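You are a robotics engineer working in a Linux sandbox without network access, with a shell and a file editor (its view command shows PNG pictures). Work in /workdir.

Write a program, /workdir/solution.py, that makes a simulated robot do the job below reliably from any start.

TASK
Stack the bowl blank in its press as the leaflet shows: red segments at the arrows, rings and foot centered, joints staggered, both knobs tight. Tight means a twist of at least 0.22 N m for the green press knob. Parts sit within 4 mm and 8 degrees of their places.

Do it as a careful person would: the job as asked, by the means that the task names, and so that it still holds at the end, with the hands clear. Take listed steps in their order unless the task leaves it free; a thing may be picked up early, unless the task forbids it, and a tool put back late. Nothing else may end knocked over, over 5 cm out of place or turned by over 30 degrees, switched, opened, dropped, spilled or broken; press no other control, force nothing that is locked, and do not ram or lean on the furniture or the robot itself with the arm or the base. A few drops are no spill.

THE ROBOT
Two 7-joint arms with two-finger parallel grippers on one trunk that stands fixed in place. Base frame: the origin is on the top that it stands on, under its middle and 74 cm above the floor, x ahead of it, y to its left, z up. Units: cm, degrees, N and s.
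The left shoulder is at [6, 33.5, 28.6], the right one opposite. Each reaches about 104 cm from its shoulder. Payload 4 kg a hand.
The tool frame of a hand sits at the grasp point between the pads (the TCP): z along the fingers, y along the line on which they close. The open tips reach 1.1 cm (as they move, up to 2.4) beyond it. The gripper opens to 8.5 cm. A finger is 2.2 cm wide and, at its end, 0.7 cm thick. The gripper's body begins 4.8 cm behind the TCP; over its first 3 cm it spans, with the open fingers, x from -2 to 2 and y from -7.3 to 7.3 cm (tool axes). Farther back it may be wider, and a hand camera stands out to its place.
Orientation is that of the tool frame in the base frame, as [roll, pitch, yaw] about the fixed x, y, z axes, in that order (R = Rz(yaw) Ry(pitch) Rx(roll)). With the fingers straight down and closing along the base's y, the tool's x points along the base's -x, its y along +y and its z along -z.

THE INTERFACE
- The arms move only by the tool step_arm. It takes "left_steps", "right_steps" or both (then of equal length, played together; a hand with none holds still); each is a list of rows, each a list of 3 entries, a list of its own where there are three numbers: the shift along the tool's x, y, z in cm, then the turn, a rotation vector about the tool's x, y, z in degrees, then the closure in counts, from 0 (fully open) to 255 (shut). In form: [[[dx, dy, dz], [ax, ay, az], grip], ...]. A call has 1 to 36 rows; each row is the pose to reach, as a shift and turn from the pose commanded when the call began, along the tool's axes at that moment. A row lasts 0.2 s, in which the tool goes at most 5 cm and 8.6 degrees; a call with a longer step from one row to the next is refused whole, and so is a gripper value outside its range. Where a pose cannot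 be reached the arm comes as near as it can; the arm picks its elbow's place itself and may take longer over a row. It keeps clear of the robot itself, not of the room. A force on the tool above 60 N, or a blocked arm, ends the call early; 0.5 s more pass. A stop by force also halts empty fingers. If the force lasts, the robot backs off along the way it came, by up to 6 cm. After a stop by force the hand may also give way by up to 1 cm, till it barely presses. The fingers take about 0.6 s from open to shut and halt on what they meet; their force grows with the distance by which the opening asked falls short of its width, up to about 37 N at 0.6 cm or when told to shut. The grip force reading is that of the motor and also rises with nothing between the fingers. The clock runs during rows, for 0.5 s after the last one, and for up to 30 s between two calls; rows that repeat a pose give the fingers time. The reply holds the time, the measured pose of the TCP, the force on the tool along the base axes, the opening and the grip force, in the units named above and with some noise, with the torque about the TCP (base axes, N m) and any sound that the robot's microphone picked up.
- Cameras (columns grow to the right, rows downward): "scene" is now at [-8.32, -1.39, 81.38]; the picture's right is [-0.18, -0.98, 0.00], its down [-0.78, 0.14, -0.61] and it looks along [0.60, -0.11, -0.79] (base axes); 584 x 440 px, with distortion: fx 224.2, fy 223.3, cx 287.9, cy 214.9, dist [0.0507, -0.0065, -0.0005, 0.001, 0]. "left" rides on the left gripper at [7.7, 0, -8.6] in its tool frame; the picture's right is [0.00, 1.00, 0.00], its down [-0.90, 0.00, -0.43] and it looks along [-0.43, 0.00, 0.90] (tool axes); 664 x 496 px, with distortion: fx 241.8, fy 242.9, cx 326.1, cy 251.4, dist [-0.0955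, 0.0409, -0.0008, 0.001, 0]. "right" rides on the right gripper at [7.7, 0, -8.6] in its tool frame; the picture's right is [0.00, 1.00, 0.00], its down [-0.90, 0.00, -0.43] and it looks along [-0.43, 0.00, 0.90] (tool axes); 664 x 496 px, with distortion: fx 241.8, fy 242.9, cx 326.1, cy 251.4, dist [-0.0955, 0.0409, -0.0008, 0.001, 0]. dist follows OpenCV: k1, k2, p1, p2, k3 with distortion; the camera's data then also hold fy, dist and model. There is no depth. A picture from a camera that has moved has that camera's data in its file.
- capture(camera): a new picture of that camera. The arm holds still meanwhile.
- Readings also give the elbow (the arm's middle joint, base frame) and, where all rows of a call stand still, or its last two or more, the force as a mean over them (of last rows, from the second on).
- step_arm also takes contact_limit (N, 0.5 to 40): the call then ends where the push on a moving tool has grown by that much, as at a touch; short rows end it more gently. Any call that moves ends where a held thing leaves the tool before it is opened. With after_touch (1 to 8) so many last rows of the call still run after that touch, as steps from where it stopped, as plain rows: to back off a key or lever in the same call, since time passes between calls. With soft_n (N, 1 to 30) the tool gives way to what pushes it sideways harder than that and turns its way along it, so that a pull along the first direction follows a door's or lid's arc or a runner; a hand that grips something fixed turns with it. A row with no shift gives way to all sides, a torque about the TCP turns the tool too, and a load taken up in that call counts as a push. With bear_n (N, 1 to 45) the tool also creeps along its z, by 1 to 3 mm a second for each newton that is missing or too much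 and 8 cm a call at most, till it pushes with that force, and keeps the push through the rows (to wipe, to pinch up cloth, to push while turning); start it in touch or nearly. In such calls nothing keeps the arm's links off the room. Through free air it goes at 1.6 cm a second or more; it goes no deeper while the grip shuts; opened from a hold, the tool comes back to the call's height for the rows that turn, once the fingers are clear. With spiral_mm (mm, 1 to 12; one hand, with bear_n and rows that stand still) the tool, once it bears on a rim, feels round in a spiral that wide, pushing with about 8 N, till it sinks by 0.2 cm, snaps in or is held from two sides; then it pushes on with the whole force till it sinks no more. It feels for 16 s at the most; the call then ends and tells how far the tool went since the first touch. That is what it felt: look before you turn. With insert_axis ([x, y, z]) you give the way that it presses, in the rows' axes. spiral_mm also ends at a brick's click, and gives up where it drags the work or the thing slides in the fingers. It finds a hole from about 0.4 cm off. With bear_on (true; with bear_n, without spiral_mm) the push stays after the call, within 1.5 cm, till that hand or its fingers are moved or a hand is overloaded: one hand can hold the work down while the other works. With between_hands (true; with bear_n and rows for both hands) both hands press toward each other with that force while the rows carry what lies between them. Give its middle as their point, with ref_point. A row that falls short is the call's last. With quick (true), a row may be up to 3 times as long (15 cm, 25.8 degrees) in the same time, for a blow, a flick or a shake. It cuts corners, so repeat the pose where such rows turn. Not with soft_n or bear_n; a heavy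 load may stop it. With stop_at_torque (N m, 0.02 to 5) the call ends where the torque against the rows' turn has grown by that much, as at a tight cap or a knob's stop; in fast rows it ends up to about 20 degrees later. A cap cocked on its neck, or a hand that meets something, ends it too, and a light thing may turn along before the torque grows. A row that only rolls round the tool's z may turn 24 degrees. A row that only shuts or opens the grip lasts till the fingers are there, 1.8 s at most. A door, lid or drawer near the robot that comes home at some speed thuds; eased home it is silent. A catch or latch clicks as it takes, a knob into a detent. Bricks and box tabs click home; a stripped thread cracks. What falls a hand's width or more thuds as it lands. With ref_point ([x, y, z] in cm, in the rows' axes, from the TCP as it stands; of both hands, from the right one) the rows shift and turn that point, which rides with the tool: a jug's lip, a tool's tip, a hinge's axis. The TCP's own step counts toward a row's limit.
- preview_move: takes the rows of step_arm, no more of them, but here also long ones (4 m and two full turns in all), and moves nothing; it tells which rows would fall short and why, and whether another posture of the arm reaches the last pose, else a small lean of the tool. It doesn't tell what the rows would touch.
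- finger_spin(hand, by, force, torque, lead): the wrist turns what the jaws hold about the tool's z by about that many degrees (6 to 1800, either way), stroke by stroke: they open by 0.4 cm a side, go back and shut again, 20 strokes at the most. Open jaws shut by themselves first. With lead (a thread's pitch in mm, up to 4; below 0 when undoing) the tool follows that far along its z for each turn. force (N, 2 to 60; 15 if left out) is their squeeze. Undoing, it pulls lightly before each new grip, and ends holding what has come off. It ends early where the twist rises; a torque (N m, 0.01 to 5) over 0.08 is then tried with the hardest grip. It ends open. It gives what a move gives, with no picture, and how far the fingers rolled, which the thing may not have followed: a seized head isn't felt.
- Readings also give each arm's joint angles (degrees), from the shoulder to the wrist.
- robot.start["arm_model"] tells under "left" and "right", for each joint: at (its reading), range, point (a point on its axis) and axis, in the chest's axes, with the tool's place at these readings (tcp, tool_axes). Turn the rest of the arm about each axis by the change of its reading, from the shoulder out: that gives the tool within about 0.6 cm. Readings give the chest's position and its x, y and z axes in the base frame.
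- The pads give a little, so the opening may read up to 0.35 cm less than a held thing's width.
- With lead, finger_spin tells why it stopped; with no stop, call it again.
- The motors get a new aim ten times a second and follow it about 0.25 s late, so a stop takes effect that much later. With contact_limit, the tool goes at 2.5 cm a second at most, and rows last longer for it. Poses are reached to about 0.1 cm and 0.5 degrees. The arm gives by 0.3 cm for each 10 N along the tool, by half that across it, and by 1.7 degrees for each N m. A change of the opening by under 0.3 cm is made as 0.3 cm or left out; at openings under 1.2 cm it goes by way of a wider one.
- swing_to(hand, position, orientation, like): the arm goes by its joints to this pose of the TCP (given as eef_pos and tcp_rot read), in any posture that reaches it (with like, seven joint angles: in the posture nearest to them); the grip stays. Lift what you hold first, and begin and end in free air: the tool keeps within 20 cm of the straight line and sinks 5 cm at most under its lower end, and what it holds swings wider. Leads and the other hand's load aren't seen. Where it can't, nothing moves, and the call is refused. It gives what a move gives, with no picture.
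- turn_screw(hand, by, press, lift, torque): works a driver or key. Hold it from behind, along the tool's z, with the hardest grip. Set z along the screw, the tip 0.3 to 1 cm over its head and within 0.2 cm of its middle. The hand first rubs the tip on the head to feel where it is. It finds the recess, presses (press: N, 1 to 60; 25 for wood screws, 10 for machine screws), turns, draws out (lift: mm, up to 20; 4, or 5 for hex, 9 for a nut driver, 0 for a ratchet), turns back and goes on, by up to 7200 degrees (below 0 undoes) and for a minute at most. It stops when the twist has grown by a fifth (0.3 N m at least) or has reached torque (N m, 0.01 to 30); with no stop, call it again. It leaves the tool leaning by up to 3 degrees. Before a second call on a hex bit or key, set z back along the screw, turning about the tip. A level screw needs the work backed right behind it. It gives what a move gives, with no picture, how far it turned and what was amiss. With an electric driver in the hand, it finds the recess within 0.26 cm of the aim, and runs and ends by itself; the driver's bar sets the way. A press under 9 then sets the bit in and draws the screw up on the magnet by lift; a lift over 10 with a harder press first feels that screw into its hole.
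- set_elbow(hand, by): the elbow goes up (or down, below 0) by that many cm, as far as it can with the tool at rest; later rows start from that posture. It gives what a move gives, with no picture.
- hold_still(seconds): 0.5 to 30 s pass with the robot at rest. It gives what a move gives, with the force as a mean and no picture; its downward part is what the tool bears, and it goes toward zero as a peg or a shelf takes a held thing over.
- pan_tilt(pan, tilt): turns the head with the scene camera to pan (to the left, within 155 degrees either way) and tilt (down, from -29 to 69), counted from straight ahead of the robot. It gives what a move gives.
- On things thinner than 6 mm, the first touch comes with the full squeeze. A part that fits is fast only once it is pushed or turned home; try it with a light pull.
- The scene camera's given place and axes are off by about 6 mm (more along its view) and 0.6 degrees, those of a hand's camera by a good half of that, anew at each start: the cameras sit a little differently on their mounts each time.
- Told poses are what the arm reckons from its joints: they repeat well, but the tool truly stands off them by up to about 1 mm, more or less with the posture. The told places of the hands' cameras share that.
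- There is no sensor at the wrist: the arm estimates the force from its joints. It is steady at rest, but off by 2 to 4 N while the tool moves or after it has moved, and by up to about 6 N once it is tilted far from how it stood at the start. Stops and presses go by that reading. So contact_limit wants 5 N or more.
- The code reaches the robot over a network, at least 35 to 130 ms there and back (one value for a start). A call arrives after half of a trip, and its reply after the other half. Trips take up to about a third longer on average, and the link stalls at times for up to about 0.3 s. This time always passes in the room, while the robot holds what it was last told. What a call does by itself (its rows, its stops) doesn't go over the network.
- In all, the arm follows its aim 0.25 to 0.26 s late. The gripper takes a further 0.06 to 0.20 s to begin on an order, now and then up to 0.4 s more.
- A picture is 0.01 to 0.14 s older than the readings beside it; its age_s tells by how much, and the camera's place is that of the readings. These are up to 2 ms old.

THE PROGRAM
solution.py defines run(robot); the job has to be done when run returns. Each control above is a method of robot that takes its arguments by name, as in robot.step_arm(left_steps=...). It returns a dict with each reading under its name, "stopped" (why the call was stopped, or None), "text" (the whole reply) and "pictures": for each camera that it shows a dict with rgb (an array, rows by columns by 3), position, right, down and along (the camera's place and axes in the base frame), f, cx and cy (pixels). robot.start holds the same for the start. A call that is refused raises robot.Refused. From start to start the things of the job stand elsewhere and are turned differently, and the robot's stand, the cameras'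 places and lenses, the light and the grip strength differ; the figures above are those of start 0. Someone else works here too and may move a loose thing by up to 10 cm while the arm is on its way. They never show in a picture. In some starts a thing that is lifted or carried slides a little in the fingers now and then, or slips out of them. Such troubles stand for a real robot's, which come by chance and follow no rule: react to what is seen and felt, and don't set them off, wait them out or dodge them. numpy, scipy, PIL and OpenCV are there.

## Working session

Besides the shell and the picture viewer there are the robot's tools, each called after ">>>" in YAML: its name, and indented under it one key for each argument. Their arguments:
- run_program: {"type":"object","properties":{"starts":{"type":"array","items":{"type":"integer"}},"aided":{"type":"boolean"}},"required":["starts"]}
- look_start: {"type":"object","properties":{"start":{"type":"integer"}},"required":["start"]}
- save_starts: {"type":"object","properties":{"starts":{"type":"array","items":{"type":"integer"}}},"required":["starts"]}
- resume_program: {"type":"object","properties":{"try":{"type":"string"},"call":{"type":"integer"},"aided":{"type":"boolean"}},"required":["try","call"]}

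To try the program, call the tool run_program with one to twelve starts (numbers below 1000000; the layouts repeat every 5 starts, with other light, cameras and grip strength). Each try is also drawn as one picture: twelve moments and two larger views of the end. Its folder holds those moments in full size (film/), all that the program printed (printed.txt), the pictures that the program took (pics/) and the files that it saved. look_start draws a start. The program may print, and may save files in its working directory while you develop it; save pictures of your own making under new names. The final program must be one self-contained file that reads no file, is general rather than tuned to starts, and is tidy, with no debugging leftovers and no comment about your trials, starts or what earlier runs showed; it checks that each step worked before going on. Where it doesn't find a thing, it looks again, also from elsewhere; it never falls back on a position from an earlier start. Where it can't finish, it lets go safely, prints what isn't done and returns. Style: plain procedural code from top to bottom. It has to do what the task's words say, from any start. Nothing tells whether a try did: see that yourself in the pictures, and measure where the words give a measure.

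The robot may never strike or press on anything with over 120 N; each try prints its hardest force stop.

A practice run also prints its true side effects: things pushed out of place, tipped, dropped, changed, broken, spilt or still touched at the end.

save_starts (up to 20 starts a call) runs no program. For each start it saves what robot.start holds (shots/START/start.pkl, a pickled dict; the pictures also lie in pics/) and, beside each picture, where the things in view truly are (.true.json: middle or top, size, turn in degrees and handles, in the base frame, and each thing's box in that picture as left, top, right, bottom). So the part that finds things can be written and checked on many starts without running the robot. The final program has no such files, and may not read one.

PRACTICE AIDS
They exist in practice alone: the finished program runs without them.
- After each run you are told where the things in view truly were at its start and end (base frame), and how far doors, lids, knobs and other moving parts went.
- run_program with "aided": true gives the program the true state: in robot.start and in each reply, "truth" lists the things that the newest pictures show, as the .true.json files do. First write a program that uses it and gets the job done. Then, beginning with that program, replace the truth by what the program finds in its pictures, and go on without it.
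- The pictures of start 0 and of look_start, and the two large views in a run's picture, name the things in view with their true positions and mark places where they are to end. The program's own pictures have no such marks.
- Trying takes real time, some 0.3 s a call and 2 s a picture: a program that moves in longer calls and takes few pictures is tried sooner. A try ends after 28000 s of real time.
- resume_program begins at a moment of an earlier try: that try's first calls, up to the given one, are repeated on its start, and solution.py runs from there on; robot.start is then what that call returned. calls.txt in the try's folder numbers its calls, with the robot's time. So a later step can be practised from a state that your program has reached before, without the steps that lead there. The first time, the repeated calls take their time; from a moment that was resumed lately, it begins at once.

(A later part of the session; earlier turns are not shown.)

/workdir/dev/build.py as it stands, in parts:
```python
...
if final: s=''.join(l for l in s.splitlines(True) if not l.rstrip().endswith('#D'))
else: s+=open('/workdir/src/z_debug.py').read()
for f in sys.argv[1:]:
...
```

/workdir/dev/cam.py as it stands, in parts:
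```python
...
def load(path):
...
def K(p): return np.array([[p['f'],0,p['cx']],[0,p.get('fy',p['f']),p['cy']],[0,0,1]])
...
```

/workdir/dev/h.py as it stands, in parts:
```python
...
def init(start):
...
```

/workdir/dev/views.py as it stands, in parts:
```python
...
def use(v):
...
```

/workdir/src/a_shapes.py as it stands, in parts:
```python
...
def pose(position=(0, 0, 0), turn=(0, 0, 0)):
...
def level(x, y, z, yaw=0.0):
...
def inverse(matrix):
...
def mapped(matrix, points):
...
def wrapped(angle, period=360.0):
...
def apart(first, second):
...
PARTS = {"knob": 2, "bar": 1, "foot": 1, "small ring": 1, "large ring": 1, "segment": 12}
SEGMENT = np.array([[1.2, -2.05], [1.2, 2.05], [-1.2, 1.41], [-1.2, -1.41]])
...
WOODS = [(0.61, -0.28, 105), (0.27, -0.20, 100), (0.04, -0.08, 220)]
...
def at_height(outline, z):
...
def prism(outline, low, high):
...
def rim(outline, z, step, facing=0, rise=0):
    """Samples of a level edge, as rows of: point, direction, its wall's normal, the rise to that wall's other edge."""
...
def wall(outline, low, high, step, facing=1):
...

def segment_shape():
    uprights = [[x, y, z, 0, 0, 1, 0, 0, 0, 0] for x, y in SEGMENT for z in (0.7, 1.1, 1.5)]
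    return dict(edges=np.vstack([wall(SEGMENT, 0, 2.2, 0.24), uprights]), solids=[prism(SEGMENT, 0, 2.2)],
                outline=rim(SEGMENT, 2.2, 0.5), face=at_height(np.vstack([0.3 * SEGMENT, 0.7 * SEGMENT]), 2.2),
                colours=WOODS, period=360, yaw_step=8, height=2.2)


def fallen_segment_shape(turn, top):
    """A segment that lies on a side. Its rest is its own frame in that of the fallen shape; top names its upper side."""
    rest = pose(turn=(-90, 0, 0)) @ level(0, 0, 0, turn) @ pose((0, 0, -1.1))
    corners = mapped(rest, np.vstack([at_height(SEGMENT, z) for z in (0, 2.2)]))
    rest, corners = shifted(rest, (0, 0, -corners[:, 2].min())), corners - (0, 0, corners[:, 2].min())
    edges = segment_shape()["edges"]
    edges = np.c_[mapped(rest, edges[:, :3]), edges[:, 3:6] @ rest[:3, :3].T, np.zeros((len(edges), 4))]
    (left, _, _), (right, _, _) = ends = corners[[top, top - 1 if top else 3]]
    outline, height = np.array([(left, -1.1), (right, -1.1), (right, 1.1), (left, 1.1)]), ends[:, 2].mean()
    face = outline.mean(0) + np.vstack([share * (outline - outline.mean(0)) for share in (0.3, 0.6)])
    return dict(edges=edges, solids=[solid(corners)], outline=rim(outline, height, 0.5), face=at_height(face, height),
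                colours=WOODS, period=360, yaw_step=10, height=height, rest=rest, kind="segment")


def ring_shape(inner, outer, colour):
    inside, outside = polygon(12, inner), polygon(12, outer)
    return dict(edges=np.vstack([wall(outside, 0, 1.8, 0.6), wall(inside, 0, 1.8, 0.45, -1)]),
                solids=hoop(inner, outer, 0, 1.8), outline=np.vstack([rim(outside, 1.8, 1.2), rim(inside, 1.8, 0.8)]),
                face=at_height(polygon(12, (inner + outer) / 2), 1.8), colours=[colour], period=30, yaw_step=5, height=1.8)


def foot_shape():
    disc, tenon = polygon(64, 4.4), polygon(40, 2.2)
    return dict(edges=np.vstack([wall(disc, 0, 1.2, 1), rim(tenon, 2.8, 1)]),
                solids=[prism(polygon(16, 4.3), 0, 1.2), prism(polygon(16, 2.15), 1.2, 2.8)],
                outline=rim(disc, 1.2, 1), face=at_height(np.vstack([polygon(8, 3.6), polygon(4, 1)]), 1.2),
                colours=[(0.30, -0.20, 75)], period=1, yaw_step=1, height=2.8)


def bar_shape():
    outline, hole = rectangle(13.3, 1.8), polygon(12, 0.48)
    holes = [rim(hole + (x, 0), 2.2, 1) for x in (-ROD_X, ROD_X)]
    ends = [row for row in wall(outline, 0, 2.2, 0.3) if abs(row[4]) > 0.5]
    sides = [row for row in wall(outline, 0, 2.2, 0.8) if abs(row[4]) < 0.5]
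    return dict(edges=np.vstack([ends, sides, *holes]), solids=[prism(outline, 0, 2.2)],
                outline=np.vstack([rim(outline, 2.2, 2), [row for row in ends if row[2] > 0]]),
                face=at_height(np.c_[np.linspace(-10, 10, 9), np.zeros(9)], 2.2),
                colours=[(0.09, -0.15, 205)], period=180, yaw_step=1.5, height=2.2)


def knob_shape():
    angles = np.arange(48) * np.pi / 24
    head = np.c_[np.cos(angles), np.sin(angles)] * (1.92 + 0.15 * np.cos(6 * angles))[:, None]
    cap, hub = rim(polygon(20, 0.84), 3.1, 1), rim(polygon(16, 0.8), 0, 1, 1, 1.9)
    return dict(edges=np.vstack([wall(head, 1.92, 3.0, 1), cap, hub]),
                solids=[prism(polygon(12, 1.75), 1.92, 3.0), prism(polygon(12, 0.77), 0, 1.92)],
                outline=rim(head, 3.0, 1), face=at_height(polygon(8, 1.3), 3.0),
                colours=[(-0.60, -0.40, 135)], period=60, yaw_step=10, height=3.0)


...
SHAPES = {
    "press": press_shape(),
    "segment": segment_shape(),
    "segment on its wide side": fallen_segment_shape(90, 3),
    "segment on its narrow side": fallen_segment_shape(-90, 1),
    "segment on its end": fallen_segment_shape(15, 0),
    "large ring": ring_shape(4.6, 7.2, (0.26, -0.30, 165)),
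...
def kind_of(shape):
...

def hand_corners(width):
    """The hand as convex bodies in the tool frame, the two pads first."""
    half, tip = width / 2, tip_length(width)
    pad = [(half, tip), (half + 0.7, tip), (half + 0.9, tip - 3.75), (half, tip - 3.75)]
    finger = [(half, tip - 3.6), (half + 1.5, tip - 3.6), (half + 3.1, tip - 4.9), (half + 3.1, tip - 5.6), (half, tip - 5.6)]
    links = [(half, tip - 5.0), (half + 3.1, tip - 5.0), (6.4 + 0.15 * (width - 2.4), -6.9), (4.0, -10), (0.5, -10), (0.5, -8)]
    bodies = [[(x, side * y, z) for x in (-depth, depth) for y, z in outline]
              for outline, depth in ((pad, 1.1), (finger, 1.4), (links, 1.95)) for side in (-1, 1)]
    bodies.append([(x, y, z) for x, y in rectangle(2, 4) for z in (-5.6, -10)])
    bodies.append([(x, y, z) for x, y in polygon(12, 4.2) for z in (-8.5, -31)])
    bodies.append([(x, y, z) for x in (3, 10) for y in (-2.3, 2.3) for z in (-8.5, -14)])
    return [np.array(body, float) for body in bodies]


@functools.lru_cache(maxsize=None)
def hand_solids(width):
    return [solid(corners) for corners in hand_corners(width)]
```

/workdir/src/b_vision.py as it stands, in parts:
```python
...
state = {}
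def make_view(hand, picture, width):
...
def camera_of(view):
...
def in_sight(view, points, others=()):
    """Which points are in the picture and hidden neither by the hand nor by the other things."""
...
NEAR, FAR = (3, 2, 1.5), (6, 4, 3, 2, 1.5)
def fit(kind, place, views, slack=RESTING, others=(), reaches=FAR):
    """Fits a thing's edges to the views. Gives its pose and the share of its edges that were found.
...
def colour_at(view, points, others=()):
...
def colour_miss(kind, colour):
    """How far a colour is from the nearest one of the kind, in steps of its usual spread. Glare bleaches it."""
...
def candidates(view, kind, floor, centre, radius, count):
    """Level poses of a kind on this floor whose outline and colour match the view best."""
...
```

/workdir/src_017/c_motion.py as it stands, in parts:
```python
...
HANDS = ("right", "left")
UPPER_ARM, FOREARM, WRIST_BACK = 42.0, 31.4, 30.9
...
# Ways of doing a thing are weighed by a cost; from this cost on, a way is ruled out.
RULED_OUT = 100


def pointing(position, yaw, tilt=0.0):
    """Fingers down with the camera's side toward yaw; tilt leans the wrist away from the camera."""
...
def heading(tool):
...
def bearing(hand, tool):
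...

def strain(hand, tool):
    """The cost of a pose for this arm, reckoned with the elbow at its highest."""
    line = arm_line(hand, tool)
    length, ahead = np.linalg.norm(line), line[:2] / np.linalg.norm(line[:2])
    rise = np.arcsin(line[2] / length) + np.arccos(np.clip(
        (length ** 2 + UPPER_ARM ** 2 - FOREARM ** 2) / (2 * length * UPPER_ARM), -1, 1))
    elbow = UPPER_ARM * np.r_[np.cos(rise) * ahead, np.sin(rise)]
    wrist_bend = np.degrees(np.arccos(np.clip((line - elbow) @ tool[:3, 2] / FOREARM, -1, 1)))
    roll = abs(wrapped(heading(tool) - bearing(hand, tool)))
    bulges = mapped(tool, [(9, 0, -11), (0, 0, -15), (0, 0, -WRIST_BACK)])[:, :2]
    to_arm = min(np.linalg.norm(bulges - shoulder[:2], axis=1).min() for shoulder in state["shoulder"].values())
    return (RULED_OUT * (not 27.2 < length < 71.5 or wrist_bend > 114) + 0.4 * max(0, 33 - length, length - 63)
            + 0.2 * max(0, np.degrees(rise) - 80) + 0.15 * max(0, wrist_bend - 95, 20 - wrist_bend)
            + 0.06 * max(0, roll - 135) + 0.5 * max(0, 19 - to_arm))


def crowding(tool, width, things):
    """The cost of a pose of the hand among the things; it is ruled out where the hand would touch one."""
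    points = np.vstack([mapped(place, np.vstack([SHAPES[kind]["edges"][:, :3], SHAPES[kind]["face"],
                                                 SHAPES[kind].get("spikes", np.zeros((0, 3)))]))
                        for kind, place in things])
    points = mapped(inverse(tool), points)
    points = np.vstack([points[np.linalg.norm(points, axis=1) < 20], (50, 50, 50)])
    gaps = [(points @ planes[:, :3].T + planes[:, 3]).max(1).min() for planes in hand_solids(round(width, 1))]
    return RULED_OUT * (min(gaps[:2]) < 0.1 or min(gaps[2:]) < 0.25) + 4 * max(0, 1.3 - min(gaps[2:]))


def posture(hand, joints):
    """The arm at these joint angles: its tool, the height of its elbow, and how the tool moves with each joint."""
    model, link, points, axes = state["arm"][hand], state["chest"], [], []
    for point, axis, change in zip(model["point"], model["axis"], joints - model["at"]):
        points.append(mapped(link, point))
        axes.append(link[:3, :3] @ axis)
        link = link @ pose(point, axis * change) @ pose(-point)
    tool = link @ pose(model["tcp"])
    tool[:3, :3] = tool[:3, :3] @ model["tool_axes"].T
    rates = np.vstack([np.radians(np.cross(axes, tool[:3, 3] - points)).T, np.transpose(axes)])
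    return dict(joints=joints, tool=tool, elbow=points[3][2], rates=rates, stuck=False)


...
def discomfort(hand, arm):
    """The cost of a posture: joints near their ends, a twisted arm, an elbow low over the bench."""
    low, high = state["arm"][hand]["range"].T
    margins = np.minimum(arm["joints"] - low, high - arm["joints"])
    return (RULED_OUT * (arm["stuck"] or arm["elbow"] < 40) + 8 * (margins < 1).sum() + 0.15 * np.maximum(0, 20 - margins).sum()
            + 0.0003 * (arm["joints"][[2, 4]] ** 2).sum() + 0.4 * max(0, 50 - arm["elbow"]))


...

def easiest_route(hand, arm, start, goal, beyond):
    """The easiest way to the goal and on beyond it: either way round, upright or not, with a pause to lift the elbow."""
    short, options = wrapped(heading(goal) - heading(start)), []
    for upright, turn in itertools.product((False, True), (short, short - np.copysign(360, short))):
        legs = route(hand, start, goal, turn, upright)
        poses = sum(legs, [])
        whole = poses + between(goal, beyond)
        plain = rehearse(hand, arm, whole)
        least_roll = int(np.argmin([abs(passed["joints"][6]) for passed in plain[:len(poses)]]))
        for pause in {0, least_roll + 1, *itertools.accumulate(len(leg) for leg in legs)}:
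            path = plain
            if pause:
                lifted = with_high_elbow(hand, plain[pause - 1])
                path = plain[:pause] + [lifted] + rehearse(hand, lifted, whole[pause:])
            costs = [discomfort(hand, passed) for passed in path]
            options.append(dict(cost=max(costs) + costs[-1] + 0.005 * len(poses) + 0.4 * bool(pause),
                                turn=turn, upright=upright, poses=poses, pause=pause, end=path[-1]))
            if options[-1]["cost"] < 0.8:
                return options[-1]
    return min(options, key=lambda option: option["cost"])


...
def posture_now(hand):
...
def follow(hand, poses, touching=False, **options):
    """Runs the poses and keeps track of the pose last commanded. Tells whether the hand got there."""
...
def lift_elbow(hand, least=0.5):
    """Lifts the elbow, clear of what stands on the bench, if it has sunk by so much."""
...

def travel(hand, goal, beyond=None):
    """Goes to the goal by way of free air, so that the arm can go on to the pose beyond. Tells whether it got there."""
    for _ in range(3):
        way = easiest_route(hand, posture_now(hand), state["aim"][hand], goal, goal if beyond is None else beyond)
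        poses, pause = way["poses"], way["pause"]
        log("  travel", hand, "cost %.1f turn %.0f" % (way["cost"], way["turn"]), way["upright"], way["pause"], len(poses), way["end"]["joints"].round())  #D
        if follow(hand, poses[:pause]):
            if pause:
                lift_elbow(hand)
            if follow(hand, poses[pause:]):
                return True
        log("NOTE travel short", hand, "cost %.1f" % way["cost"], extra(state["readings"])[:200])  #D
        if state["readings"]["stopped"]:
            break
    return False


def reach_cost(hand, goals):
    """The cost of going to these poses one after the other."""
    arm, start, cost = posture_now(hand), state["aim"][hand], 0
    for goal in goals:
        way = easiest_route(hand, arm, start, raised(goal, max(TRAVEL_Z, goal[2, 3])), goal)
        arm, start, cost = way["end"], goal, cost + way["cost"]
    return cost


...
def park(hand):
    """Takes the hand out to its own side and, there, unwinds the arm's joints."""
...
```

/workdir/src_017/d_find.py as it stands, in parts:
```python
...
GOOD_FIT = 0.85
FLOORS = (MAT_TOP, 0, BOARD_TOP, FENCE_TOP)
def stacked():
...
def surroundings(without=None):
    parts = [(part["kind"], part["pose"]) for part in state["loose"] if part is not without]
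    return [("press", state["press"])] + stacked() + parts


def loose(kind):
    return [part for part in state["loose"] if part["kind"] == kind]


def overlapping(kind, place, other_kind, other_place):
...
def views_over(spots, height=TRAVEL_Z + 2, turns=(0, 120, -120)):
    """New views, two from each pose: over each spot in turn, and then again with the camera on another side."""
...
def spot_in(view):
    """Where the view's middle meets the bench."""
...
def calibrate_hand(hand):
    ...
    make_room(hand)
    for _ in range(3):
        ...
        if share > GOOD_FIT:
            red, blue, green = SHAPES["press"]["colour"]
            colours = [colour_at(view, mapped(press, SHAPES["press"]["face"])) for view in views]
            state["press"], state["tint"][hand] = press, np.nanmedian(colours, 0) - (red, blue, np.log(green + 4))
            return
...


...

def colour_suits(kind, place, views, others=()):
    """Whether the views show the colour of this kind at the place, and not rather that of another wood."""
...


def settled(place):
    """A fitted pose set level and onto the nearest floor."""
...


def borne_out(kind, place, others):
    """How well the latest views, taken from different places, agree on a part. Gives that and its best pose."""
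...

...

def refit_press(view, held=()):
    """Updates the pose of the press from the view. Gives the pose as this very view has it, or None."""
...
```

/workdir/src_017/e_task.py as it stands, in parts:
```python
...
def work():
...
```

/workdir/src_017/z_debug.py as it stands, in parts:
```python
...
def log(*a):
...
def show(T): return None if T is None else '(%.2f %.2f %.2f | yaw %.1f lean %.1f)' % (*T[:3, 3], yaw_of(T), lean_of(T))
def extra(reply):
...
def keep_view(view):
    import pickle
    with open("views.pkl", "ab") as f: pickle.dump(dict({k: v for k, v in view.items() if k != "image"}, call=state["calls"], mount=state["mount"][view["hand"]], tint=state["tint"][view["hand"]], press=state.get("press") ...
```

```bash
cd /workdir && sed -n 420,500p src/e_task.py; cat dev/h.py; cat dev/views.py; cat dev/simplan.py; cat dev/resume.py; ls runs | tail -30
```

```text
            let_go(hand, kind)
        if done and (kind == "knob" or seated(hand, kind, seat)):
            state["stack"].append((kind, seat))
            seats.pop(job["index"])
            checkpoint()  #D
        else:
            setbacks += 1
        if np.abs(reading(hand, "joint angles")[[2, 4]]).max() > 70:
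            park(hand)


# ---------------------------------------------------------------- the job

def begin(robot):
    state.clear()
    state.update({"robot": robot, "readings": dict(robot.start), "chest": pose(robot.start["chest position"]),
                  "views": [], "loose": [], "stack": [], "knobs": [], "origins": [], "parked": set()})
    state["chest"][:3, :3] = np.transpose(robot.start["chest axes"])
    for name in ("held", "aim", "aim readings", "arm", "shoulder", "camera on tool", "mount", "tint", "opening", "last seen"):
        state[name] = {}
    for hand in HANDS:
        forget_aim(hand)
        picture = robot.start["pictures"][hand]
        state["arm"][hand] = {name: np.array(value, float) for name, value in robot.start["arm_model"][hand].items()}
        state["shoulder"][hand] = mapped(state["chest"], state["arm"][hand]["point"][1])
        state["camera on tool"][hand] = inverse(measured(hand)) @ make_view(hand, picture, WIDE)["told"]
        state["mount"][hand], state["tint"][hand], state["opening"][hand] = np.eye(4), np.zeros(3), WIDE
        state["views"].append(make_view(hand, picture, WIDE))


def groove_seats(angles):
    return [level(0, 0, 0, angle) @ pose((GROOVE_RADIUS, 0, BOARD_TOP)) for angle in angles]


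def work():
    first_views = state["views"]
    state["press"] = find_press()
    for hand in ("left", "right"):
        calibrate_hand(hand)
    arrows = arrow_angles(state["views"][-4:])
    state["views"] = first_views + state["views"][-8:]
    for kind, count in PARTS.items():
        recall(kind, count)
    for kind in SEGMENTS:
        survey(kind, PARTS[kind])
    state["arrows"] = arrows  #D
    build(arrows)


def run(robot):
    begin(robot)
    try:
        work()
        print("The blank is stacked and both knobs are tight.")
    except (RuntimeError, robot.Refused) as trouble:
        print(f"Not finished: {trouble}.")
        for hand in set(HANDS) - state["parked"]:
            if hand in state["held"]:
                set_down(hand)
            else:
                let_go(hand, "knob", 1.4)
    for hand in HANDS:
        park(hand)


def build(arrows):
    for kind, seats in (("red segment", groove_seats(arrows)),
                        ("dark segment", groove_seats(arrows + 60)),
                        ("pale segment", groove_seats(np.r_[arrows + 30, arrows + 90])),
                        ("large ring", [level(0, 0, 4.3, 15)]),
                        ("small ring", [level(0, 0, 6.1)]),
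                        ("foot", [level(0, 0, 7.9)]),
                        ("bar", [level(0, 0, 10.7)]),
                        ("knob", [level(x, 0, 13.0) for x in (-ROD_X, ROD_X)])):
        install(kind, [seat for seat in seats if all(apart(seat, place) > 1 for _, place in state["stack"])])
    clamp()
import sys,glob,json,pickle,time,importlib,os
sys.path.insert(0,'/workdir/dev'); sys.path.insert(0,'/workdir')
import numpy as np, cv2
np.set_printoptions(suppress=True,precision=2,linewidth=200)
exec(''.join(open(f).read() for f in sorted(glob.glob('/workdir/src/[a-e]_*.py'))))
from sheet import sheet
from cam import load
def init(start):
    state.clear(); state.update({'camera on tool':{},'mount':{h:np.eye(4) for h in('left','right')},'tint':{h:np.zeros(3) for h in('left','right')}})
    for h in ('left','right'):
        T=pose(start[h+'_eef_pos']); T[:3,:3]=Rotation.from_euler('xyz',start[h+'_tcp_rot'],degrees=True).as_matrix()
        state['camera on tool'][h]=inverse(T)@make_view(h,start['pictures'][h],8.5)['told']
def shot(n):
    s=pickle.load(open(f'/workdir/shots/{n}/start.pkl','rb')); init(s)
    return s,json.load(open(f'/workdir/shots/{n}/pics/000_scene.true.json'))['things']
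def V(run,n,width=8.5):
    f=glob.glob(f'/workdir/runs/{run:03d}_*/pics/{n:03d}_*.png')[0]
    return make_view(f.split('_')[-1][:-4],load(f),width)
def log(*a): print(*a)
def draw(view,items,sc=2,others=(),hand=False,crop=None,held=False):
    im=cv2.resize(np.clip(view['image'][...,::-1],0,255).astype(np.uint8),None,fx=sc,fy=sc,interpolation=cv2.INTER_CUBIC)
    P=[]
    for kind,place in items:
        e=visible_edges(view,kind,place,others); uv=project(view,mapped(place,e[:,:3])); P.append(uv)
        for q in (uv+0.5)*sc-0.5: cv2.circle(im,tuple((q*16).astype(int).tolist()),int(12+3*sc),(255,0,255) if kind!='red segment' else (255,255,0),-1,cv2.LINE_AA,4)
    if hand:
        for c in hand_corners(view['width'])[:-2]:
            uv=project(view,mapped(view['tool'],c)); cv2.polylines(im,[cv2.convexHull(((uv+.5)*sc).astype(np.int32))],True,(0,255,0),1)
    if crop and P and len(np.vstack(P)):
        P=np.vstack(P); lo=np.maximum((P.min(0)-crop)*sc,0).astype(int); hi=((P.max(0)+crop)*sc).astype(int); im=im[lo[1]:hi[1],lo[0]:hi[0]]
    return im
def show(T): return '(%.2f %.2f %.2f | yaw %.1f lean %.1f)'%(*T[:3,3],yaw_of(T),lean_of(T))
SH=[0,1,2,3,4,6,7,8,9,10,11,12,13,14,17,18,19]
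from h import *
import h
def views(run):
    d=f'/workdir/runs/{run}'; out=[]
    pics=sorted(glob.glob(d+'/pics/*.png')); pics=[p for p in pics if not os.path.basename(p).startswith('000')]
    with open(d+'/views.pkl','rb') as f:
        while True:
            try: out.append(pickle.load(f))
            except EOFError: break
    for v,p in zip(out,pics): v['file']=p
    assert len(out)==len(pics),(len(out),len(pics))
    return {v['call']:v for v in out}
def use(v):
    v=dict(v); v['image']=cv2.imread(v['file'])[...,::-1].astype(np.float32)
    state.setdefault('mount',{})[v['hand']]=v['mount']; state.setdefault('tint',{})[v['hand']]=v['tint']
    state['press']=v['press']; state['stack']=v['stack']; state['held']=v['held']; state['loose']=[dict(kind=k,pose=p,balked=set()) for k,p in v['loose']]
    return v
from h import *
import h, sys
n=int(sys.argv[1]); seed=int(sys.argv[2]); rng=np.random.default_rng(seed); quiet=len(sys.argv)>3
s,t=shot(n)
class R:
    class Refused(Exception): pass
    start=s
    def __init__(self): self.q={k:np.array(s[k+'_joint angles'],float) for k in HANDS}; self.worst=[]
    def rep(self,text=''):
        r=dict(stopped=None,text=text)
        for k in HANDS:
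            a=posture(k,self.q[k]); r[k+'_joint angles']=self.q[k]; r[k+'_eef_pos']=a['tool'][:3,3]; r[k+'_tcp_rot']=Rotation.from_matrix(a['tool'][:3,:3]).as_euler('xyz',degrees=True); r[k+'_elbow']=np.array([0,0,a['elbow']]); r[k+'_contact_force']=np.zeros(3); r[k+'_width']=state['opening'][k]
        return r
    def step_arm(self,**kw):
        for k in HANDS:
            if k+'_steps' in kw:
                P=[state['aim'][k]@pose(r[0],r[1]) for r in kw[k+'_steps']]
                path=rehearse(k,posture(k,self.q[k]),P+[P[-1]]); self.q[k]=path[-1]['joints']
                self.worst.append((max(discomfort(k,a) for a in path),min(a['elbow'] for a in path)))
        return self.rep()
    def set_elbow(self,hand,by): self.q[hand]=with_high_elbow(hand,posture(hand,self.q[hand]))['joints']; return self.rep()
    def preview_move(self,**kw): return dict(text='')
    def swing_to(self,hand,position,like,orientation):
        print('SWING',hand,self.q[hand].round())
        T=pose(position); T[:3,:3]=Rotation.from_euler('xyz',orientation,degrees=True).as_matrix()
        self.q[hand]=rehearse(hand,posture(hand,np.array(like,float)),[T]*6)[-1]['joints']; return self.rep()
def log(*a):
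    if str(a[0]).startswith(('NOTE',) if quiet else ('PLAN','  tr','NOTE')): print(*a)
h.log=log; h.extra=lambda r:''
r=R(); begin(r); state['readings'].update(r.rep()); [forget_aim(k) for k in HANDS]
names={'large glued ring':'large ring','small glued ring':'small ring','bowl foot':'foot'}
for x in t:
    k=names.get(x['name'],x['name'])
    if k=='bowl press': state['press']=level(*x['centre'][:2],0,x['yaw'])
lg=open(glob.glob(f'/workdir/runs/016_start{ {0:4,1:1,2:2,3:3,4:4}[n%5] }/log.txt')[0]).read()
import re
for m in re.finditer(r'found ([a-z ]+) \(([-\d.]+) ([-\d.]+) [-\d.]+ \| yaw ([-\d.]+)',lg):
    k=m[1]; P=level(float(m[2]),float(m[3]),0.9,float(m[4]))
    if len(loose(k))<PARTS[k] and abs(P[1,3]-8)>2 and not any(overlapping(k,P,*th) for th in surroundings()): state['loose'].append(dict(kind=k,pose=P,balked=set()))
if seed:
    for part in rng.choice(state['loose'],4):
        for _ in range(20):
            P=nudged(part['pose'],np.r_[rng.uniform(-7,7,2),0,0,0,rng.uniform(-180,180) if seed>100 else rng.uniform(-10,10)])
            if all(apart(P,q)>(5 if k in SEGMENTS else 9 if k!='press' else 17) for k,q in surroundings(part)) and np.hypot(P[0,3]-6,P[1,3]+33)>10.5: part['pose']=P; break
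arrows=np.array([30,150,270]); t0=time.time()
for kind, seats in (("red segment", groove_seats(arrows)),("dark segment", groove_seats(arrows + 60)),("pale segment", groove_seats(np.r_[arrows + 30, arrows + 90])),("large ring", [level(0, 0, 4.3, 15)]),("small ring", [level(0, 0, 6.1)]),("foot", [level(0, 0, 7.9)]),("bar", [level(0, 0, 10.7)]),("knob", [level(x, 0, 12.9) for x in (-ROD_X, ROD_X)])):
    while seats and loose(kind):
        job=plan(kind,seats,1.4) or plan(kind,seats,0.7)
        if not job: print('NO PLAN',kind,[show(p['pose']) for p in loose(kind)]); break
        hand=job['hand']; g=job['part']['pose']@job['grasp']; travel(hand,shifted(g,(0,0,4)),g); move(hand,g); q1=r.q[hand].round()
        state['loose']=[p for p in state['loose'] if p is not job['part']]
        g=state['press']@job['seat']@job['grasp']; travel(hand,raised(g,21),g); move(hand,g)
        if not quiet: print('      ',q1,r.q[hand].round())
        move(hand,shifted(g,(0,0,4.5)))
        state['stack'].append((kind,job['seat'])); seats.pop(job['index'])
        if np.abs(r.q[hand][[2,4]]).max()>70: park(hand)
w=np.array(r.worst); print(n,seed,'worst',w[:,0].max().round(1),'lowest elbow',w[:,1].min().round(1),'placed',len(state['stack']),'t',round(time.time()-t0))
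"""python3 dev/resume.py runs/DIR CALL [extra.py] : builds a solution.py that goes on from a checkpoint"""
import sys,base64,subprocess
d,n=sys.argv[1],int(sys.argv[2])
b=base64.b64encode(open(f'{d}/state_{n:03d}.pkl','rb').read()).decode()
body=open(sys.argv[3]).read() if len(sys.argv)>3 else 'def go_on():\n    build(state.get("arrows", np.array([30,150,270])))\n'
open('/tmp/res.py','w').write(f'''{body}
def run(robot):
    import pickle, base64
    state.update(pickle.loads(base64.b64decode("{b}")))
    state.update(robot=robot, views=[], readings={{}})
    call("hold_still", seconds=0.5)
    go_on()
''')
subprocess.run(['python3','dev/build.py','/tmp/res.py'])
002_start1
003_start0
004_start0
005_start0
006_start0
007_start0
008_start0
009_start0
010_start0
011_start0
012_start0
013_start0
014_start0
015_start0
016_start1
016_start2
016_start3
016_start4
016_start6
016_start7
017_start10
017_start11
017_start12
017_start13
017_start14
017_start17
017_start8
017_start9
018_start0
```

```bash
cd /workdir && python3 - <<'EOF'
import re
p='src/a_shapes.py'; s=open(p).read()
s=s.replace('''def segment_shape():
    uprights = [[x, y, z, 0, 0, 1, 0, 0, 0, 0] for x, y in SEGMENT for z in (0.7, 1.1, 1.5)]
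    return dict(edges=np.vstack([wall(SEGMENT, 0, 2.2, 0.24), uprights]), solids=[prism(SEGMENT, 0, 2.2)],
                outline=rim(SEGMENT, 2.2, 0.5), face=at_height(np.vstack([0.3 * SEGMENT, 0.7 * SEGMENT]), 2.2),
                colours=WOODS, period=360, yaw_step=8, height=2.2)
''','''def turned(step):
    return [level(0, 0, 0, angle) for angle in range(0, 360, step)]


# A shape holds: edges and solids to fit it by; outline, face and colours to search for it by, in steps of
# yaw_step over its period; and alike, the poses of the thing in the shape's frame that look the same.

def segment_shape():
    uprights = [[x, y, z, 0, 0, 1, 0, 0, 0, 0] for x, y in SEGMENT for z in (0.7, 1.1, 1.5)]
    return dict(edges=np.vstack([wall(SEGMENT, 0, 2.2, 0.24), uprights]), solids=[prism(SEGMENT, 0, 2.2)],
                outline=rim(SEGMENT, 2.2, 0.5), face=at_height(np.vstack([0.3 * SEGMENT, 0.7 * SEGMENT]), 2.2),
                colours=WOODS, period=360, yaw_step=8, height=2.2, alike=turned(360))
''')
s=s.replace('''    """A segment that lies on a side. Its rest is its own frame in that of the fallen shape; top names its upper side."""''','''    """A segment that lies on a side; top names a corner of its upper side."""''')
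s=s.replace('''corners[[top, top - 1 if top else 3]]''','''corners[[top, (top - 1) % 4]]''')
s=s.replace('''height=height, rest=rest, kind="segment")''','''height=height, kind="segment",
                alike=[rest, rest @ pose((0, 0, 2.2), (180, 0, 0))])''')
s=s.replace('''1.8), colours=[colour], period=30, yaw_step=5, height=1.8)''','''1.8),
                colours=[colour], period=30, yaw_step=5, height=1.8, alike=turned(30))''')
s=s.replace('period=1, yaw_step=1, height=2.8)','period=1, yaw_step=1, height=2.8, alike=turned(30))')
s=s.replace('period=180, yaw_step=1.5, height=2.2)','period=180, yaw_step=1.5, height=2.2, alike=turned(180))')
s=s.replace('period=60, yaw_step=10, height=3.0)','period=60, yaw_step=10, height=3.0, alike=turned(60))')
s=s.replace('fallen_segment_shape(15, 0)','fallen_segment_shape(-15, 0)')
open(p,'w').write(s)

p='src/c_motion.py'; s=open(p).read()
s=s.replace('''RULED_OUT = 100
''','''RULED_OUT = 100
# Points of the hand, and how far each of them has to stay from the middle of an arm's column.
BULGES = np.array([(0, 0, 0, 8.3), (0, 3.2, -6, 9.5), (0, -3.2, -6, 9.5), (8, 0, -11, 7.7), (0, 0, -18, 11.2), (0, 0, -31, 11)])
''')
s=s.replace('''def strain(hand, tool):''','''def column_gap(tool):
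    points = mapped(tool, BULGES[:, :3])[:, :2]
    return min((np.linalg.norm(points - shoulder[:2], axis=1) - BULGES[:, 3]).min() for shoulder in state["shoulder"].values())


def strain(hand, tool):''')
s=s.replace('''    roll = abs(wrapped(heading(tool) - bearing(hand, tool)))
    bulges = mapped(tool, [(9, 0, -11), (0, 0, -15), (0, 0, -WRIST_BACK)])[:, :2]
    to_arm = min(np.linalg.norm(bulges - shoulder[:2], axis=1).min() for shoulder in state["shoulder"].values())
    return (RULED_OUT * (not 27.2 < length < 71.5 or wrist_bend > 114) + 0.4 * max(0, 33 - length, length - 63)
            + 0.2 * max(0, np.degrees(rise) - 80) + 0.15 * max(0, wrist_bend - 95, 20 - wrist_bend)
            + 0.06 * max(0, roll - 135) + 0.5 * max(0, 19 - to_arm))
''','''    roll, gap = abs(wrapped(heading(tool) - bearing(hand, tool))), column_gap(tool)
    return (RULED_OUT * (not 27.2 < length < 71.5 or wrist_bend > 114 or gap < 0) + 0.4 * max(0, 33 - length, length - 63)
            + 0.2 * max(0, np.degrees(rise) - 80) + 0.15 * max(0, wrist_bend - 95, 20 - wrist_bend)
            + 0.06 * max(0, roll - 135) + 0.3 * max(0, 8 - gap) + 2 * max(0, 2.5 - gap))
''')
a=s.index('def crowding('); b=s.index('def posture(')
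s=s[:a]+'''def cloud(things):
    """Points on the surfaces of the things."""
    return np.vstack([mapped(place, SHAPES[shape][name][:, :3]) for shape, place in things
                      for name in ("edges", "face", "spikes") if name in SHAPES[shape]])


def crowding(tool, width, points, floor):
    """The cost of a pose of the hand among these points; it is ruled out where the hand would touch one or the floor."""
    heights = [mapped(tool, corners)[:, 2].min() - floor for corners in hand_corners(round(width, 1))]
    points = mapped(inverse(tool), points)
    points = np.vstack([points[np.linalg.norm(points, axis=1) < 20], (50, 50, 50)])
    gaps = [(points @ planes[:, :3].T + planes[:, 3]).max(1).min() for planes in hand_solids(round(width, 1))]
    return (RULED_OUT * (min(gaps[:2]) < 0.2 or min(gaps[2:]) < 0.25 or min(heights[:2]) < 0.1 or min(heights[2:]) < 0.8)
            + 4 * max(0, 1.3 - min(gaps[2:])))


'''+s[b:]
s=s.replace('''    """The cost of a posture: joints near their ends, a twisted arm, an elbow low over the bench."""
    low, high = state["arm"][hand]["range"].T
    margins = np.minimum(arm["joints"] - low, high - arm["joints"])
    return (RULED_OUT * (arm["stuck"] or arm["elbow"] < 40) + 8 * (margins < 1).sum() + 0.15 * np.maximum(0, 20 - margins).sum()
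            + 0.0003 * (arm["joints"][[2, 4]] ** 2).sum() + 0.4 * max(0, 50 - arm["elbow"]))
''','''    """The cost of a posture: joints near their ends, a twisted arm, an elbow low over the bench, the hand at a column."""
    low, high = state["arm"][hand]["range"].T
    margins = np.minimum(arm["joints"] - low, high - arm["joints"])
    return (RULED_OUT * (arm["stuck"] or arm["elbow"] < 40) + 8 * (margins < 1).sum() + 0.15 * np.maximum(0, 20 - margins).sum()
            + 0.0003 * (arm["joints"][[2, 4]] ** 2).sum() + 0.4 * max(0, 50 - arm["elbow"])
            + 5 * max(0, 1.5 - column_gap(arm["tool"])))
''')
s=s.replace('''def easiest_route(hand, arm, start, goal, beyond):''','''def easiest_route(hand, arm, start, goal, beyond, failed=()):''')
s=s.replace('''            options.append(dict(cost=max(costs) + costs[-1] + 0.005 * len(poses) + 0.4 * bool(pause),
                                turn=turn, upright=upright, poses=poses, pause=pause, end=path[-1]))
''','''            cost = max(costs) + costs[-1] + 0.005 * len(poses) + 0.4 * bool(pause) + 15 * failed.count((upright, turn > 0))
            options.append(dict(cost=cost, turn=turn, upright=upright, poses=poses, pause=pause, end=path[-1]))
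''')
a=s.index('def travel('); b=s.index('def reach_cost(')
s=s[:a]+'''def travel(hand, goal, beyond=None):
    """Goes to the goal by way of free air, so that the arm can go on to the pose beyond. Tells whether it got there."""
    failed = []
    for _ in range(3):
        way = easiest_route(hand, posture_now(hand), state["aim"][hand], goal, goal if beyond is None else beyond, failed)
        poses, pause = way["poses"], way["pause"]
        log("  travel", hand, "cost %.1f turn %.0f" % (way["cost"], way["turn"]), way["upright"], way["pause"], len(poses), way["end"]["joints"].round())  #D
        if way["cost"] >= RULED_OUT:
            log("NOTE no route", hand)  #D
            break
        if follow(hand, poses[:pause]):
            if pause:
                lift_elbow(hand)
            if follow(hand, poses[pause:]):
                return True
        log("NOTE travel short", hand, "cost %.1f" % way["cost"], extra(state["readings"])[:200])  #D
        if state["readings"]["stopped"]:
            break
        failed.append((way["upright"], way["turn"] > 0))
    return False


'''+s[b:]
s+='''

def reach(hand, goal, beyond=None):
    """Travels to the goal; an arm that finds no way there is unwound first."""
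    if travel(hand, goal, beyond):
        return True
    if state["readings"]["stopped"]:
        return False
    park(hand)
    state["parked"].discard(hand)
    return travel(hand, goal, beyond)
'''
open(p,'w').write(s)
p='src/a_shapes.py'; s=open(p).read()
s=s.replace('def hand_corners(width):','@functools.lru_cache(maxsize=None)\ndef hand_corners(width):')
open(p,'w').write(s)
EOF
grep -n "would meet\|fall short\|short" runs/017_start8/log.txt | cut -c1-260 | head -12; cat dev/tw.py
```

```text
332:[175 376s]   preview left hand would fall short: row 2, 3 (row 2: the arm would meet the other arm; short by 2.6 cm and 0.0 degrees; no clear posture reaches the last pose from here; it does with the tool turned by [-11.0
335:[176 376s]   preview left hand would fall short: row 3, 4 (row 3: the arm would meet the other arm; short by 4.8 cm and 0.0 degrees; another posture of the arm reaches the last pose)
337:[177 376s]   preview left hand would fall short: row 3, 4, 5 (row 3: the arm would meet the other arm; short by 5.1 cm and 0.0 degrees; no clear posture reaches the last pose from here; it does with the tool turned by [-1
340:[178 376s]   preview left hand would fall short: row 2, 3 (row 2: the arm would meet the other arm; short by 5.4 cm and 0.0 degrees; no clear posture reaches the last pose from here; it does with the tool turned by [-10.0
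342:[179 376s]   preview left hand would fall short: row 3, 4, 5 (row 3: the arm would meet the other arm; short by 5.2 cm and 0.0 degrees; no clear posture reaches the last pose from here; it does with the tool turned by [-1
347:[180 376s]   preview left hand would fall short: row 3, 4 (row 3: the arm would meet the other arm; short by 5.5 cm and 0.0 degrees; no clear posture reaches the last pose from here; it does with the tool turned by [-30.0
348:[181 376s]   preview left hand would fall short: row 3, 4 (row 3: the arm would meet the other arm; short by 4.6 cm and 0.0 degrees; another posture of the arm reaches the last pose)
351:[182 376s]   preview left hand would fall short: row 2, 3 (row 2: the arm would meet the other arm; short by 9.2 cm and 0.0 degrees; no clear posture reaches the last pose from here; it does with the tool turned by [-29.0
456:[248 501s]   preview left hand would fall short: row 6, 7, 8, 9 (row 6: joint 6, 7 at its end (1 is at the shoulder); short by 0.2 cm and 43.0 degrees; another posture of the arm reaches the last pose)
727:[430 812s]   preview left hand would fall short: row 2, 3 (row 2: the arm would meet the other arm; short by 2.4 cm and 0.0 degrees; no clear posture reaches the last pose from here; it does with the tool turned by [-6.0,
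729:[431 812s]   preview left hand would fall short: row 2, 3 (row 2: the arm would meet the other arm; short by 2.4 cm and 0.0 degrees; no clear posture reaches the last pose from here; it does with the tool turned by [-6.0,
743:[439 830s]   preview left hand would fall short: row 2, 3 (row 2: the arm would meet the other arm; short by 2.2 cm and 0.0 degrees; no clear posture reaches the last pose from here; it does with the tool turned by [-6.0,
import re,sys
for n in sys.argv[1:]:
    print('==',n); L=open(f'/workdir/runs/{n}/log.txt').read().split('\n'); last=None; out=[]
    for l in L:
        m=re.search(r'move . .* h(-?\d+) err \[(.*?)\] F \[(.*?)\] w ([\d.]+)',l)
        if m: last=(m[1],float(m[2].split()[5]),m[4],'STOP' if 'stopped' in l else '')
        if '   twist' in l: out.append('%.1f/%s/%s'%(last[1],l.split()[-1],last[2]))
        elif 'tighten' in l:
            if out: print('    ',' '.join(out)); out=[]
            p=l.split(); print('  turned %.0f %s T %.2f'%(float(p[3]),p[4],float(p[5])),last)
        elif 'knob seen' in l: print(l[:90])
```

```bash
cd /workdir && python3 - <<'EOF'
p='src/d_find.py'; s=open(p).read()
s=s.replace('''    parts = [(part["kind"], part["pose"]) for part in state["loose"] if part is not without]''','''    parts = [(part["shape"], part["pose"]) for part in state["loose"] if part is not without]''')
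s=s.replace('''    return [part for part in state["loose"] if part["kind"] == kind]
''','''    return [part for part in state["loose"] if kind_of(part["shape"]) == kind]


def lacking(kind):
    """How many parts of a kind are neither in the stack nor known to lie somewhere."""
    return PARTS[kind] - len(loose(kind)) - sum(other == kind for other, _ in state["stack"])


def drop_from_loose(parts):
    state["loose"] = [part for part in state["loose"] if not any(part is other for other in parts)]
''')
s=s.replace('''SHAPES["press"]["colour"]
''','''SHAPES["press"]["colours"][0]
''')
a=s.index('def colour_suits('); b=s.index('def settled(')
s=s[:a]+'''def colour_seen(shape, place, views, others):
    """The colour that the views show at the place, or None if a thing of this shape can't have it."""
    colours = np.array([colour_at(view, mapped(place, SHAPES[shape]["face"]), others) for view in views])
    colours = colours[np.isfinite(colours).all(1)]
    return np.median(colours, 0) if len(colours) and np.median(colour_miss(shape, colours)) < 5 else None


'''+s[b:]
a=s.index('def borne_out('); b=s.index('def refit_press(')
s=s[:a]+'''def borne_out(shape, place, others):
    """The part at this place, if the latest views agree on it from different sides; else None."""
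    outline = mapped(place, SHAPES[shape]["outline"][:, :3])
    witnesses = [view for view in state["views"] if in_sight(view, outline, others).mean() > 0.6]
    checks = [(view, *fit(shape, place, [view], np.array([0.2, 0.2, 0.1, 0.3, 0.3, 2]), others, NEAR)) for view in witnesses]
    agreeing = [(view, at) for view, at, share in checks if share > GOOD_FIT]
    views = [view for view, _ in agreeing]
    if not any(apart(camera_of(views[0]), camera_of(view)) > 4 for view in views):
        return None
    share, colour = np.mean([share for *_, share in checks]), colour_seen(shape, place, views, others)
    log("   checks", shape, show(place), np.array([c[2] for c in checks]), colour)  #D
    if share < GOOD_FIT or colour is None:
        return None
    nearest = min(agreeing, key=lambda pair: apart(camera_of(pair[0]), place))[1]
    return dict(shape=shape, pose=settled(nearest), share=share, colour=colour)


def discover(view, shapes, floors):
    """Adds the parts of these shapes, all of one kind, that the view shows and other views bear out, to the loose ones."""
    def free(shape, place):
        return not any(overlapping(shape, place, *thing) for thing in surroundings())

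    kind, fixed = kind_of(shapes[0]), [("press", state["press"])] + stacked()
    guesses = [(shape, guess) for shape, floor in itertools.product(shapes, floors)
               for guess in candidates(view, shape, floor, spot_in(view), 40, 2 + 2 * PARTS[kind])]
    fits = [(shape, *fit(shape, guess, [view], others=fixed, reaches=NEAR)) for shape, guess in guesses if free(shape, guess)]
    finds = [borne_out(shape, place, fixed) for shape, place, share in fits if share > GOOD_FIT - 0.07]
    for part in sorted(filter(None, finds), key=lambda part: -part["share"]):
        if free(part["shape"], part["pose"]) and len(misses(part)) < 4:
            state["loose"].append(part)
            log("found", part["shape"], show(part["pose"]), "%.2f" % part["share"], part["colour"])  #D
    if lacking(kind) < 0:
        log("NOTE too many", kind, [(show(part["pose"]), part["share"]) for part in sorted(loose(kind), key=lambda part: part["share"])[:-lacking(kind)]])  #D
        drop_from_loose(sorted(loose(kind), key=lambda part: part["share"])[:-lacking(kind)])


def misses(part):
    """The ways in which a hand has failed to take a part where this one lies."""
    return [way for place, way in state["misses"] if apart(place, part["pose"]) < 1]


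def recall(kind):
    """Looks for parts of a kind in the latest views, until all are known."""
    for view in state["views"][::-1]:
        if lacking(kind):
            discover(view, [kind], FLOORS[:1])


def survey(kind):
    """Looks for parts of a kind until all are known: in the latest views, then from over the places of the work."""
    shapes = [shape for shape in SHAPES if kind_of(shape) == kind]
    for _ in range(2):
        recall(kind)
        alike, spots = [part["pose"] for part in loose(kind)], []
        for place in state["last seen"].get(kind, []) + alike + [state["press"]] + state["spots"]:
            if all(np.linalg.norm((place[:3, 3] - other)[:2]) > 14 for other in spots):
                spots.append(place[:3, 3])
        tour = views_over(spots)
        while lacking(kind) and (views := next(tour, None)):
            discover(views[0], [kind], FLOORS[:1])
            if lacking(kind):
                discover(views[0], shapes, FLOORS)
        if not lacking(kind):
            return
        log("NOTE survey afresh", kind)  #D
        state["loose"], state["views"] = [], []
    raise RuntimeError(f"a {kind} was not found")


def of_wood(wood):
    """The loose segments of this wood, told by ranking them, as the light varies. They are used red first, pale last."""
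    ranked = sorted(loose("segment"), key=lambda part: part["colour"][2] - 1.5 * part["colour"][0])
    others = sorted(ranked[:-6], key=lambda part: -part["colour"][0])
    return {"red": others[:-3], "dark": others[-3:], "pale": ranked[-6:]}[wood]


'''+s[b:]
open(p,'w').write(s)
p='src/z_debug.py'; s=open(p).read()
s=s.replace('(p["kind"], p["pose"])','(p["shape"], p["pose"])')
open(p,'w').write(s)
p='dev/views.py'; s=open(p).read()
s=s.replace("state['stack']=v['stack']","state['stack']=[(K(k),p) for k,p in v['stack']]").replace("dict(kind=k,pose=p,balked=set())","dict(shape=K(k),pose=p,share=1,colour=np.zeros(3))")
s=s.replace("def use(v):","def K(k): return 'segment' if k.endswith(' segment') else k\ndef use(v):")
s=s.replace("    return v\n","    state['misses']=[]\n    return v\n")
open(p,'w').write(s)
p='dev/h.py'; s=open(p).read()
s=s.replace("(255,0,255) if kind!='red segment' else (255,255,0)","(255,255,0)")
open(p,'w').write(s)
EOF
cat > dev/disc.py <<'EOF'
from views import *
import re
def lg(*a):
    if str(a[0]).startswith('NOTE'): print(*a)
h.log=lg
for run in sys.argv[1:]:
    V=views(run); L=open(f'/workdir/runs/{run}/log.txt').read()
    first=int(re.search(r'\[(\d+) \d+s\] +(try|PLAN)',L)[1])
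    vs=[v for c,v in V.items() if c<=first]
    last=vs[-1]; n=int(run.split('start')[1]); st=pickle.load(open(f'/workdir/shots/{n}/start.pkl','rb')); init(st)
    nxt=min(c for c in V if c>first)
    mounts={}; tints={}
    for c in sorted(V):
        if c>first or 1: mounts[V[c]['hand']]=V[c]['mount']; tints[V[c]['hand']]=V[c]['tint']
    U=[use(v) for v in vs]; use(V[nxt]); state['mount']=mounts; state['tint']=tints; state['loose']=[]; state['stack']=[]
    state['views']=[make_view(k,st['pictures'][k],8.5) for k in HANDS]+U[:8]; t0=time.time()
    for kind in PARTS: recall(kind)
    lack={k:lacking(k) for k in PARTS if lacking(k)}
    for i in range(8,len(U)-1,2):
        state['views']=(state['views']+U[i:i+2])[-10:]
        if lacking('segment'): discover(U[i],['segment'],FLOORS[:1])
    print(run,len(U),lack,lacking('segment'),'t %.0f'%(time.time()-t0),'min share %.2f'%min(p['share'] for p in state['loose']))
    for w in('red','dark','pale'): print('   ',w,' '.join('%.2f/%.2f'%(p['colour'][0],p['colour'][2]-1.5*p['colour'][0]) for p in of_wood(w)))
EOF
cd dev && (python3 disc.py 017_start8 017_start9 017_start10 017_start11 > /tmp/a.txt 2>&1 & python3 disc.py 017_start12 017_start13 017_start14 017_start17 > /tmp/b.txt 2>&1; wait); cat /tmp/a.txt /tmp/b.txt
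```

```text
017_start8 10 {'segment': 1} 0 t 34 min share 0.91
    red 0.63/3.71 0.56/3.91 0.54/3.93
    dark 0.28/4.02 0.28/4.22 0.22/4.43
    pale 0.07/5.12 0.06/5.25 0.06/5.25 0.06/5.26 0.05/5.34 0.05/5.36
017_start9 10 {'segment': 3} 0 t 24 min share 0.94
    red 0.54/3.99 0.48/4.14 0.47/4.13
    dark 0.34/4.06 0.33/4.21 0.27/4.40
    pale 0.08/5.17 0.08/5.19 0.08/5.20 0.08/5.20 0.07/5.23 0.06/5.28
017_start10 10 {'segment': 3} 1 t 22 min share 0.85
    red 0.61/3.81 0.60/3.82
    dark 0.58/3.92 0.30/4.01 0.27/4.24
    pale 0.25/4.29 0.05/5.23 0.05/5.27 0.04/5.38 0.03/5.39 0.04/5.41
017_start11 10 {'knob': 1, 'bar': 1, 'segment': 1} 0 t 45 min share 0.87
    red 0.60/3.82 0.57/3.96 0.53/4.06
    dark 0.27/4.20 0.26/4.31 0.21/4.44
    pale 0.05/5.30 0.06/5.30 0.05/5.35 0.05/5.36 0.04/5.37 0.04/5.40
017_start12 10 {'knob': 1, 'bar': 1, 'segment': 3} 0 t 42 min share 0.92
    red 0.60/3.84 0.49/4.14 0.45/4.23
    dark 0.29/4.16 0.26/4.32 0.19/4.62
    pale 0.05/5.30 0.04/5.37 0.03/5.41 0.03/5.41 0.03/5.42 0.03/5.42
017_start13 10 {'segment': 1} 0 t 21 min share 0.90
    red 0.60/3.93 0.47/4.23 0.47/4.19
    dark 0.22/4.45 0.21/4.45 0.14/4.82
    pale 0.03/5.37 0.00/5.51 0.01/5.53 -0.00/5.54 -0.00/5.59 -0.00/5.60
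017_start14 14 {'knob': 1, 'segment': 5} 0 t 30 min share 0.89
    red 0.60/3.95 0.48/4.20 0.47/4.29
    dark 0.29/4.13 0.25/4.42 0.24/4.42
    pale 0.05/5.32 0.05/5.35 0.05/5.37 0.05/5.39 0.04/5.43 0.04/5.44
017_start17 10 {'knob': 1, 'bar': 1, 'segment': 5} 1 t 53 min share 0.90
    red 0.59/3.92 0.49/4.21
    dark 0.46/4.29 0.21/4.44 0.19/4.49
    pale 0.03/5.39 0.03/5.44 0.02/5.44 0.02/5.52 0.02/5.52 0.02/5.52
```

```bash
cd /workdir && python3 - <<'EOF'
p='src/d_find.py'; s=open(p).read()
s=s.replace('''key=lambda part: -part["colour"][0])''','''key=lambda part: -part["colour"][0] - 0.3 * part["colour"][2])''')
open(p,'w').write(s)
p='dev/disc.py'; s=open(p).read()
s+='''    if os.environ.get('V'):
        old=[(m[1],float(m[2]),float(m[3])) for m in re.finditer(r'found ([a-z ]+) \\(([-\\d.]+) ([-\\d.]+)',L[:L.index('PLAN')])]
        print([(p['shape'],show(p['pose']),round(p['share'],2)) for p in state['loose'] if p['share']<0.9])
        for k,x,y in old:
            if min(np.hypot(p['pose'][0,3]-x,p['pose'][1,3]-y) for p in state['loose'])>0.5:
                print('missing',k,x,y)
                for u in state['views'][-2:]:
                    C=candidates(u,'segment',0.9,spot_in(u),40,60); print(len(C),[(i,show(c),round(fit('segment',c,[u],reaches=NEAR)[1],2)) for i,c in enumerate(C) if np.hypot(c[0,3]-x,c[1,3]-y)<1.5])
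'''
open(p,'w').write(s)
EOF
cd dev && (V=1 python3 disc.py 017_start10 > /tmp/a.txt 2>&1 & V=1 python3 disc.py 017_start17 > /tmp/b.txt 2>&1; wait); cat /tmp/a.txt /tmp/b.txt
```

```text
017_start10 10 {'segment': 3} 1 t 27 min share 0.85
    red 0.61/3.81 0.58/3.92
    dark 0.60/3.82 0.27/4.24 0.30/4.01
    pale 0.25/4.29 0.05/5.23 0.05/5.27 0.04/5.38 0.03/5.39 0.04/5.41
[('foot', '(20.11 -6.70 0.90 | yaw -3.2 lean 0.0)', np.float64(0.85)), ('segment', '(32.40 -16.18 0.90 | yaw 138.1 lean 0.0)', np.float64(0.87)), ('segment', '(27.43 -30.36 0.90 | yaw 132.5 lean 0.0)', np.float64(0.88)), ('segment', '(22.75 -25.67 0.90 | yaw 135.8 lean 0.0)', np.float64(0.87))]
missing pale segment 22.93 -34.95
60 [(2, '(22.90 -35.09 0.90 | yaw -40.0 lean 0.0)', np.float64(0.77))]
60 [(0, '(22.88 -34.99 0.90 | yaw -40.0 lean 0.0)', np.float64(0.89))]
017_start17 10 {'knob': 1, 'bar': 1, 'segment': 5} 1 t 47 min share 0.90
    red 0.59/3.92 0.49/4.21
    dark 0.46/4.29 0.21/4.44 0.19/4.49
    pale 0.03/5.39 0.03/5.44 0.02/5.44 0.02/5.52 0.02/5.52 0.02/5.52
[]
missing dark segment 28.16 -31.66
60 []
60 [(9, '(28.24 -31.59 0.90 | yaw 128.0 lean 0.0)', np.float64(0.95))]
```

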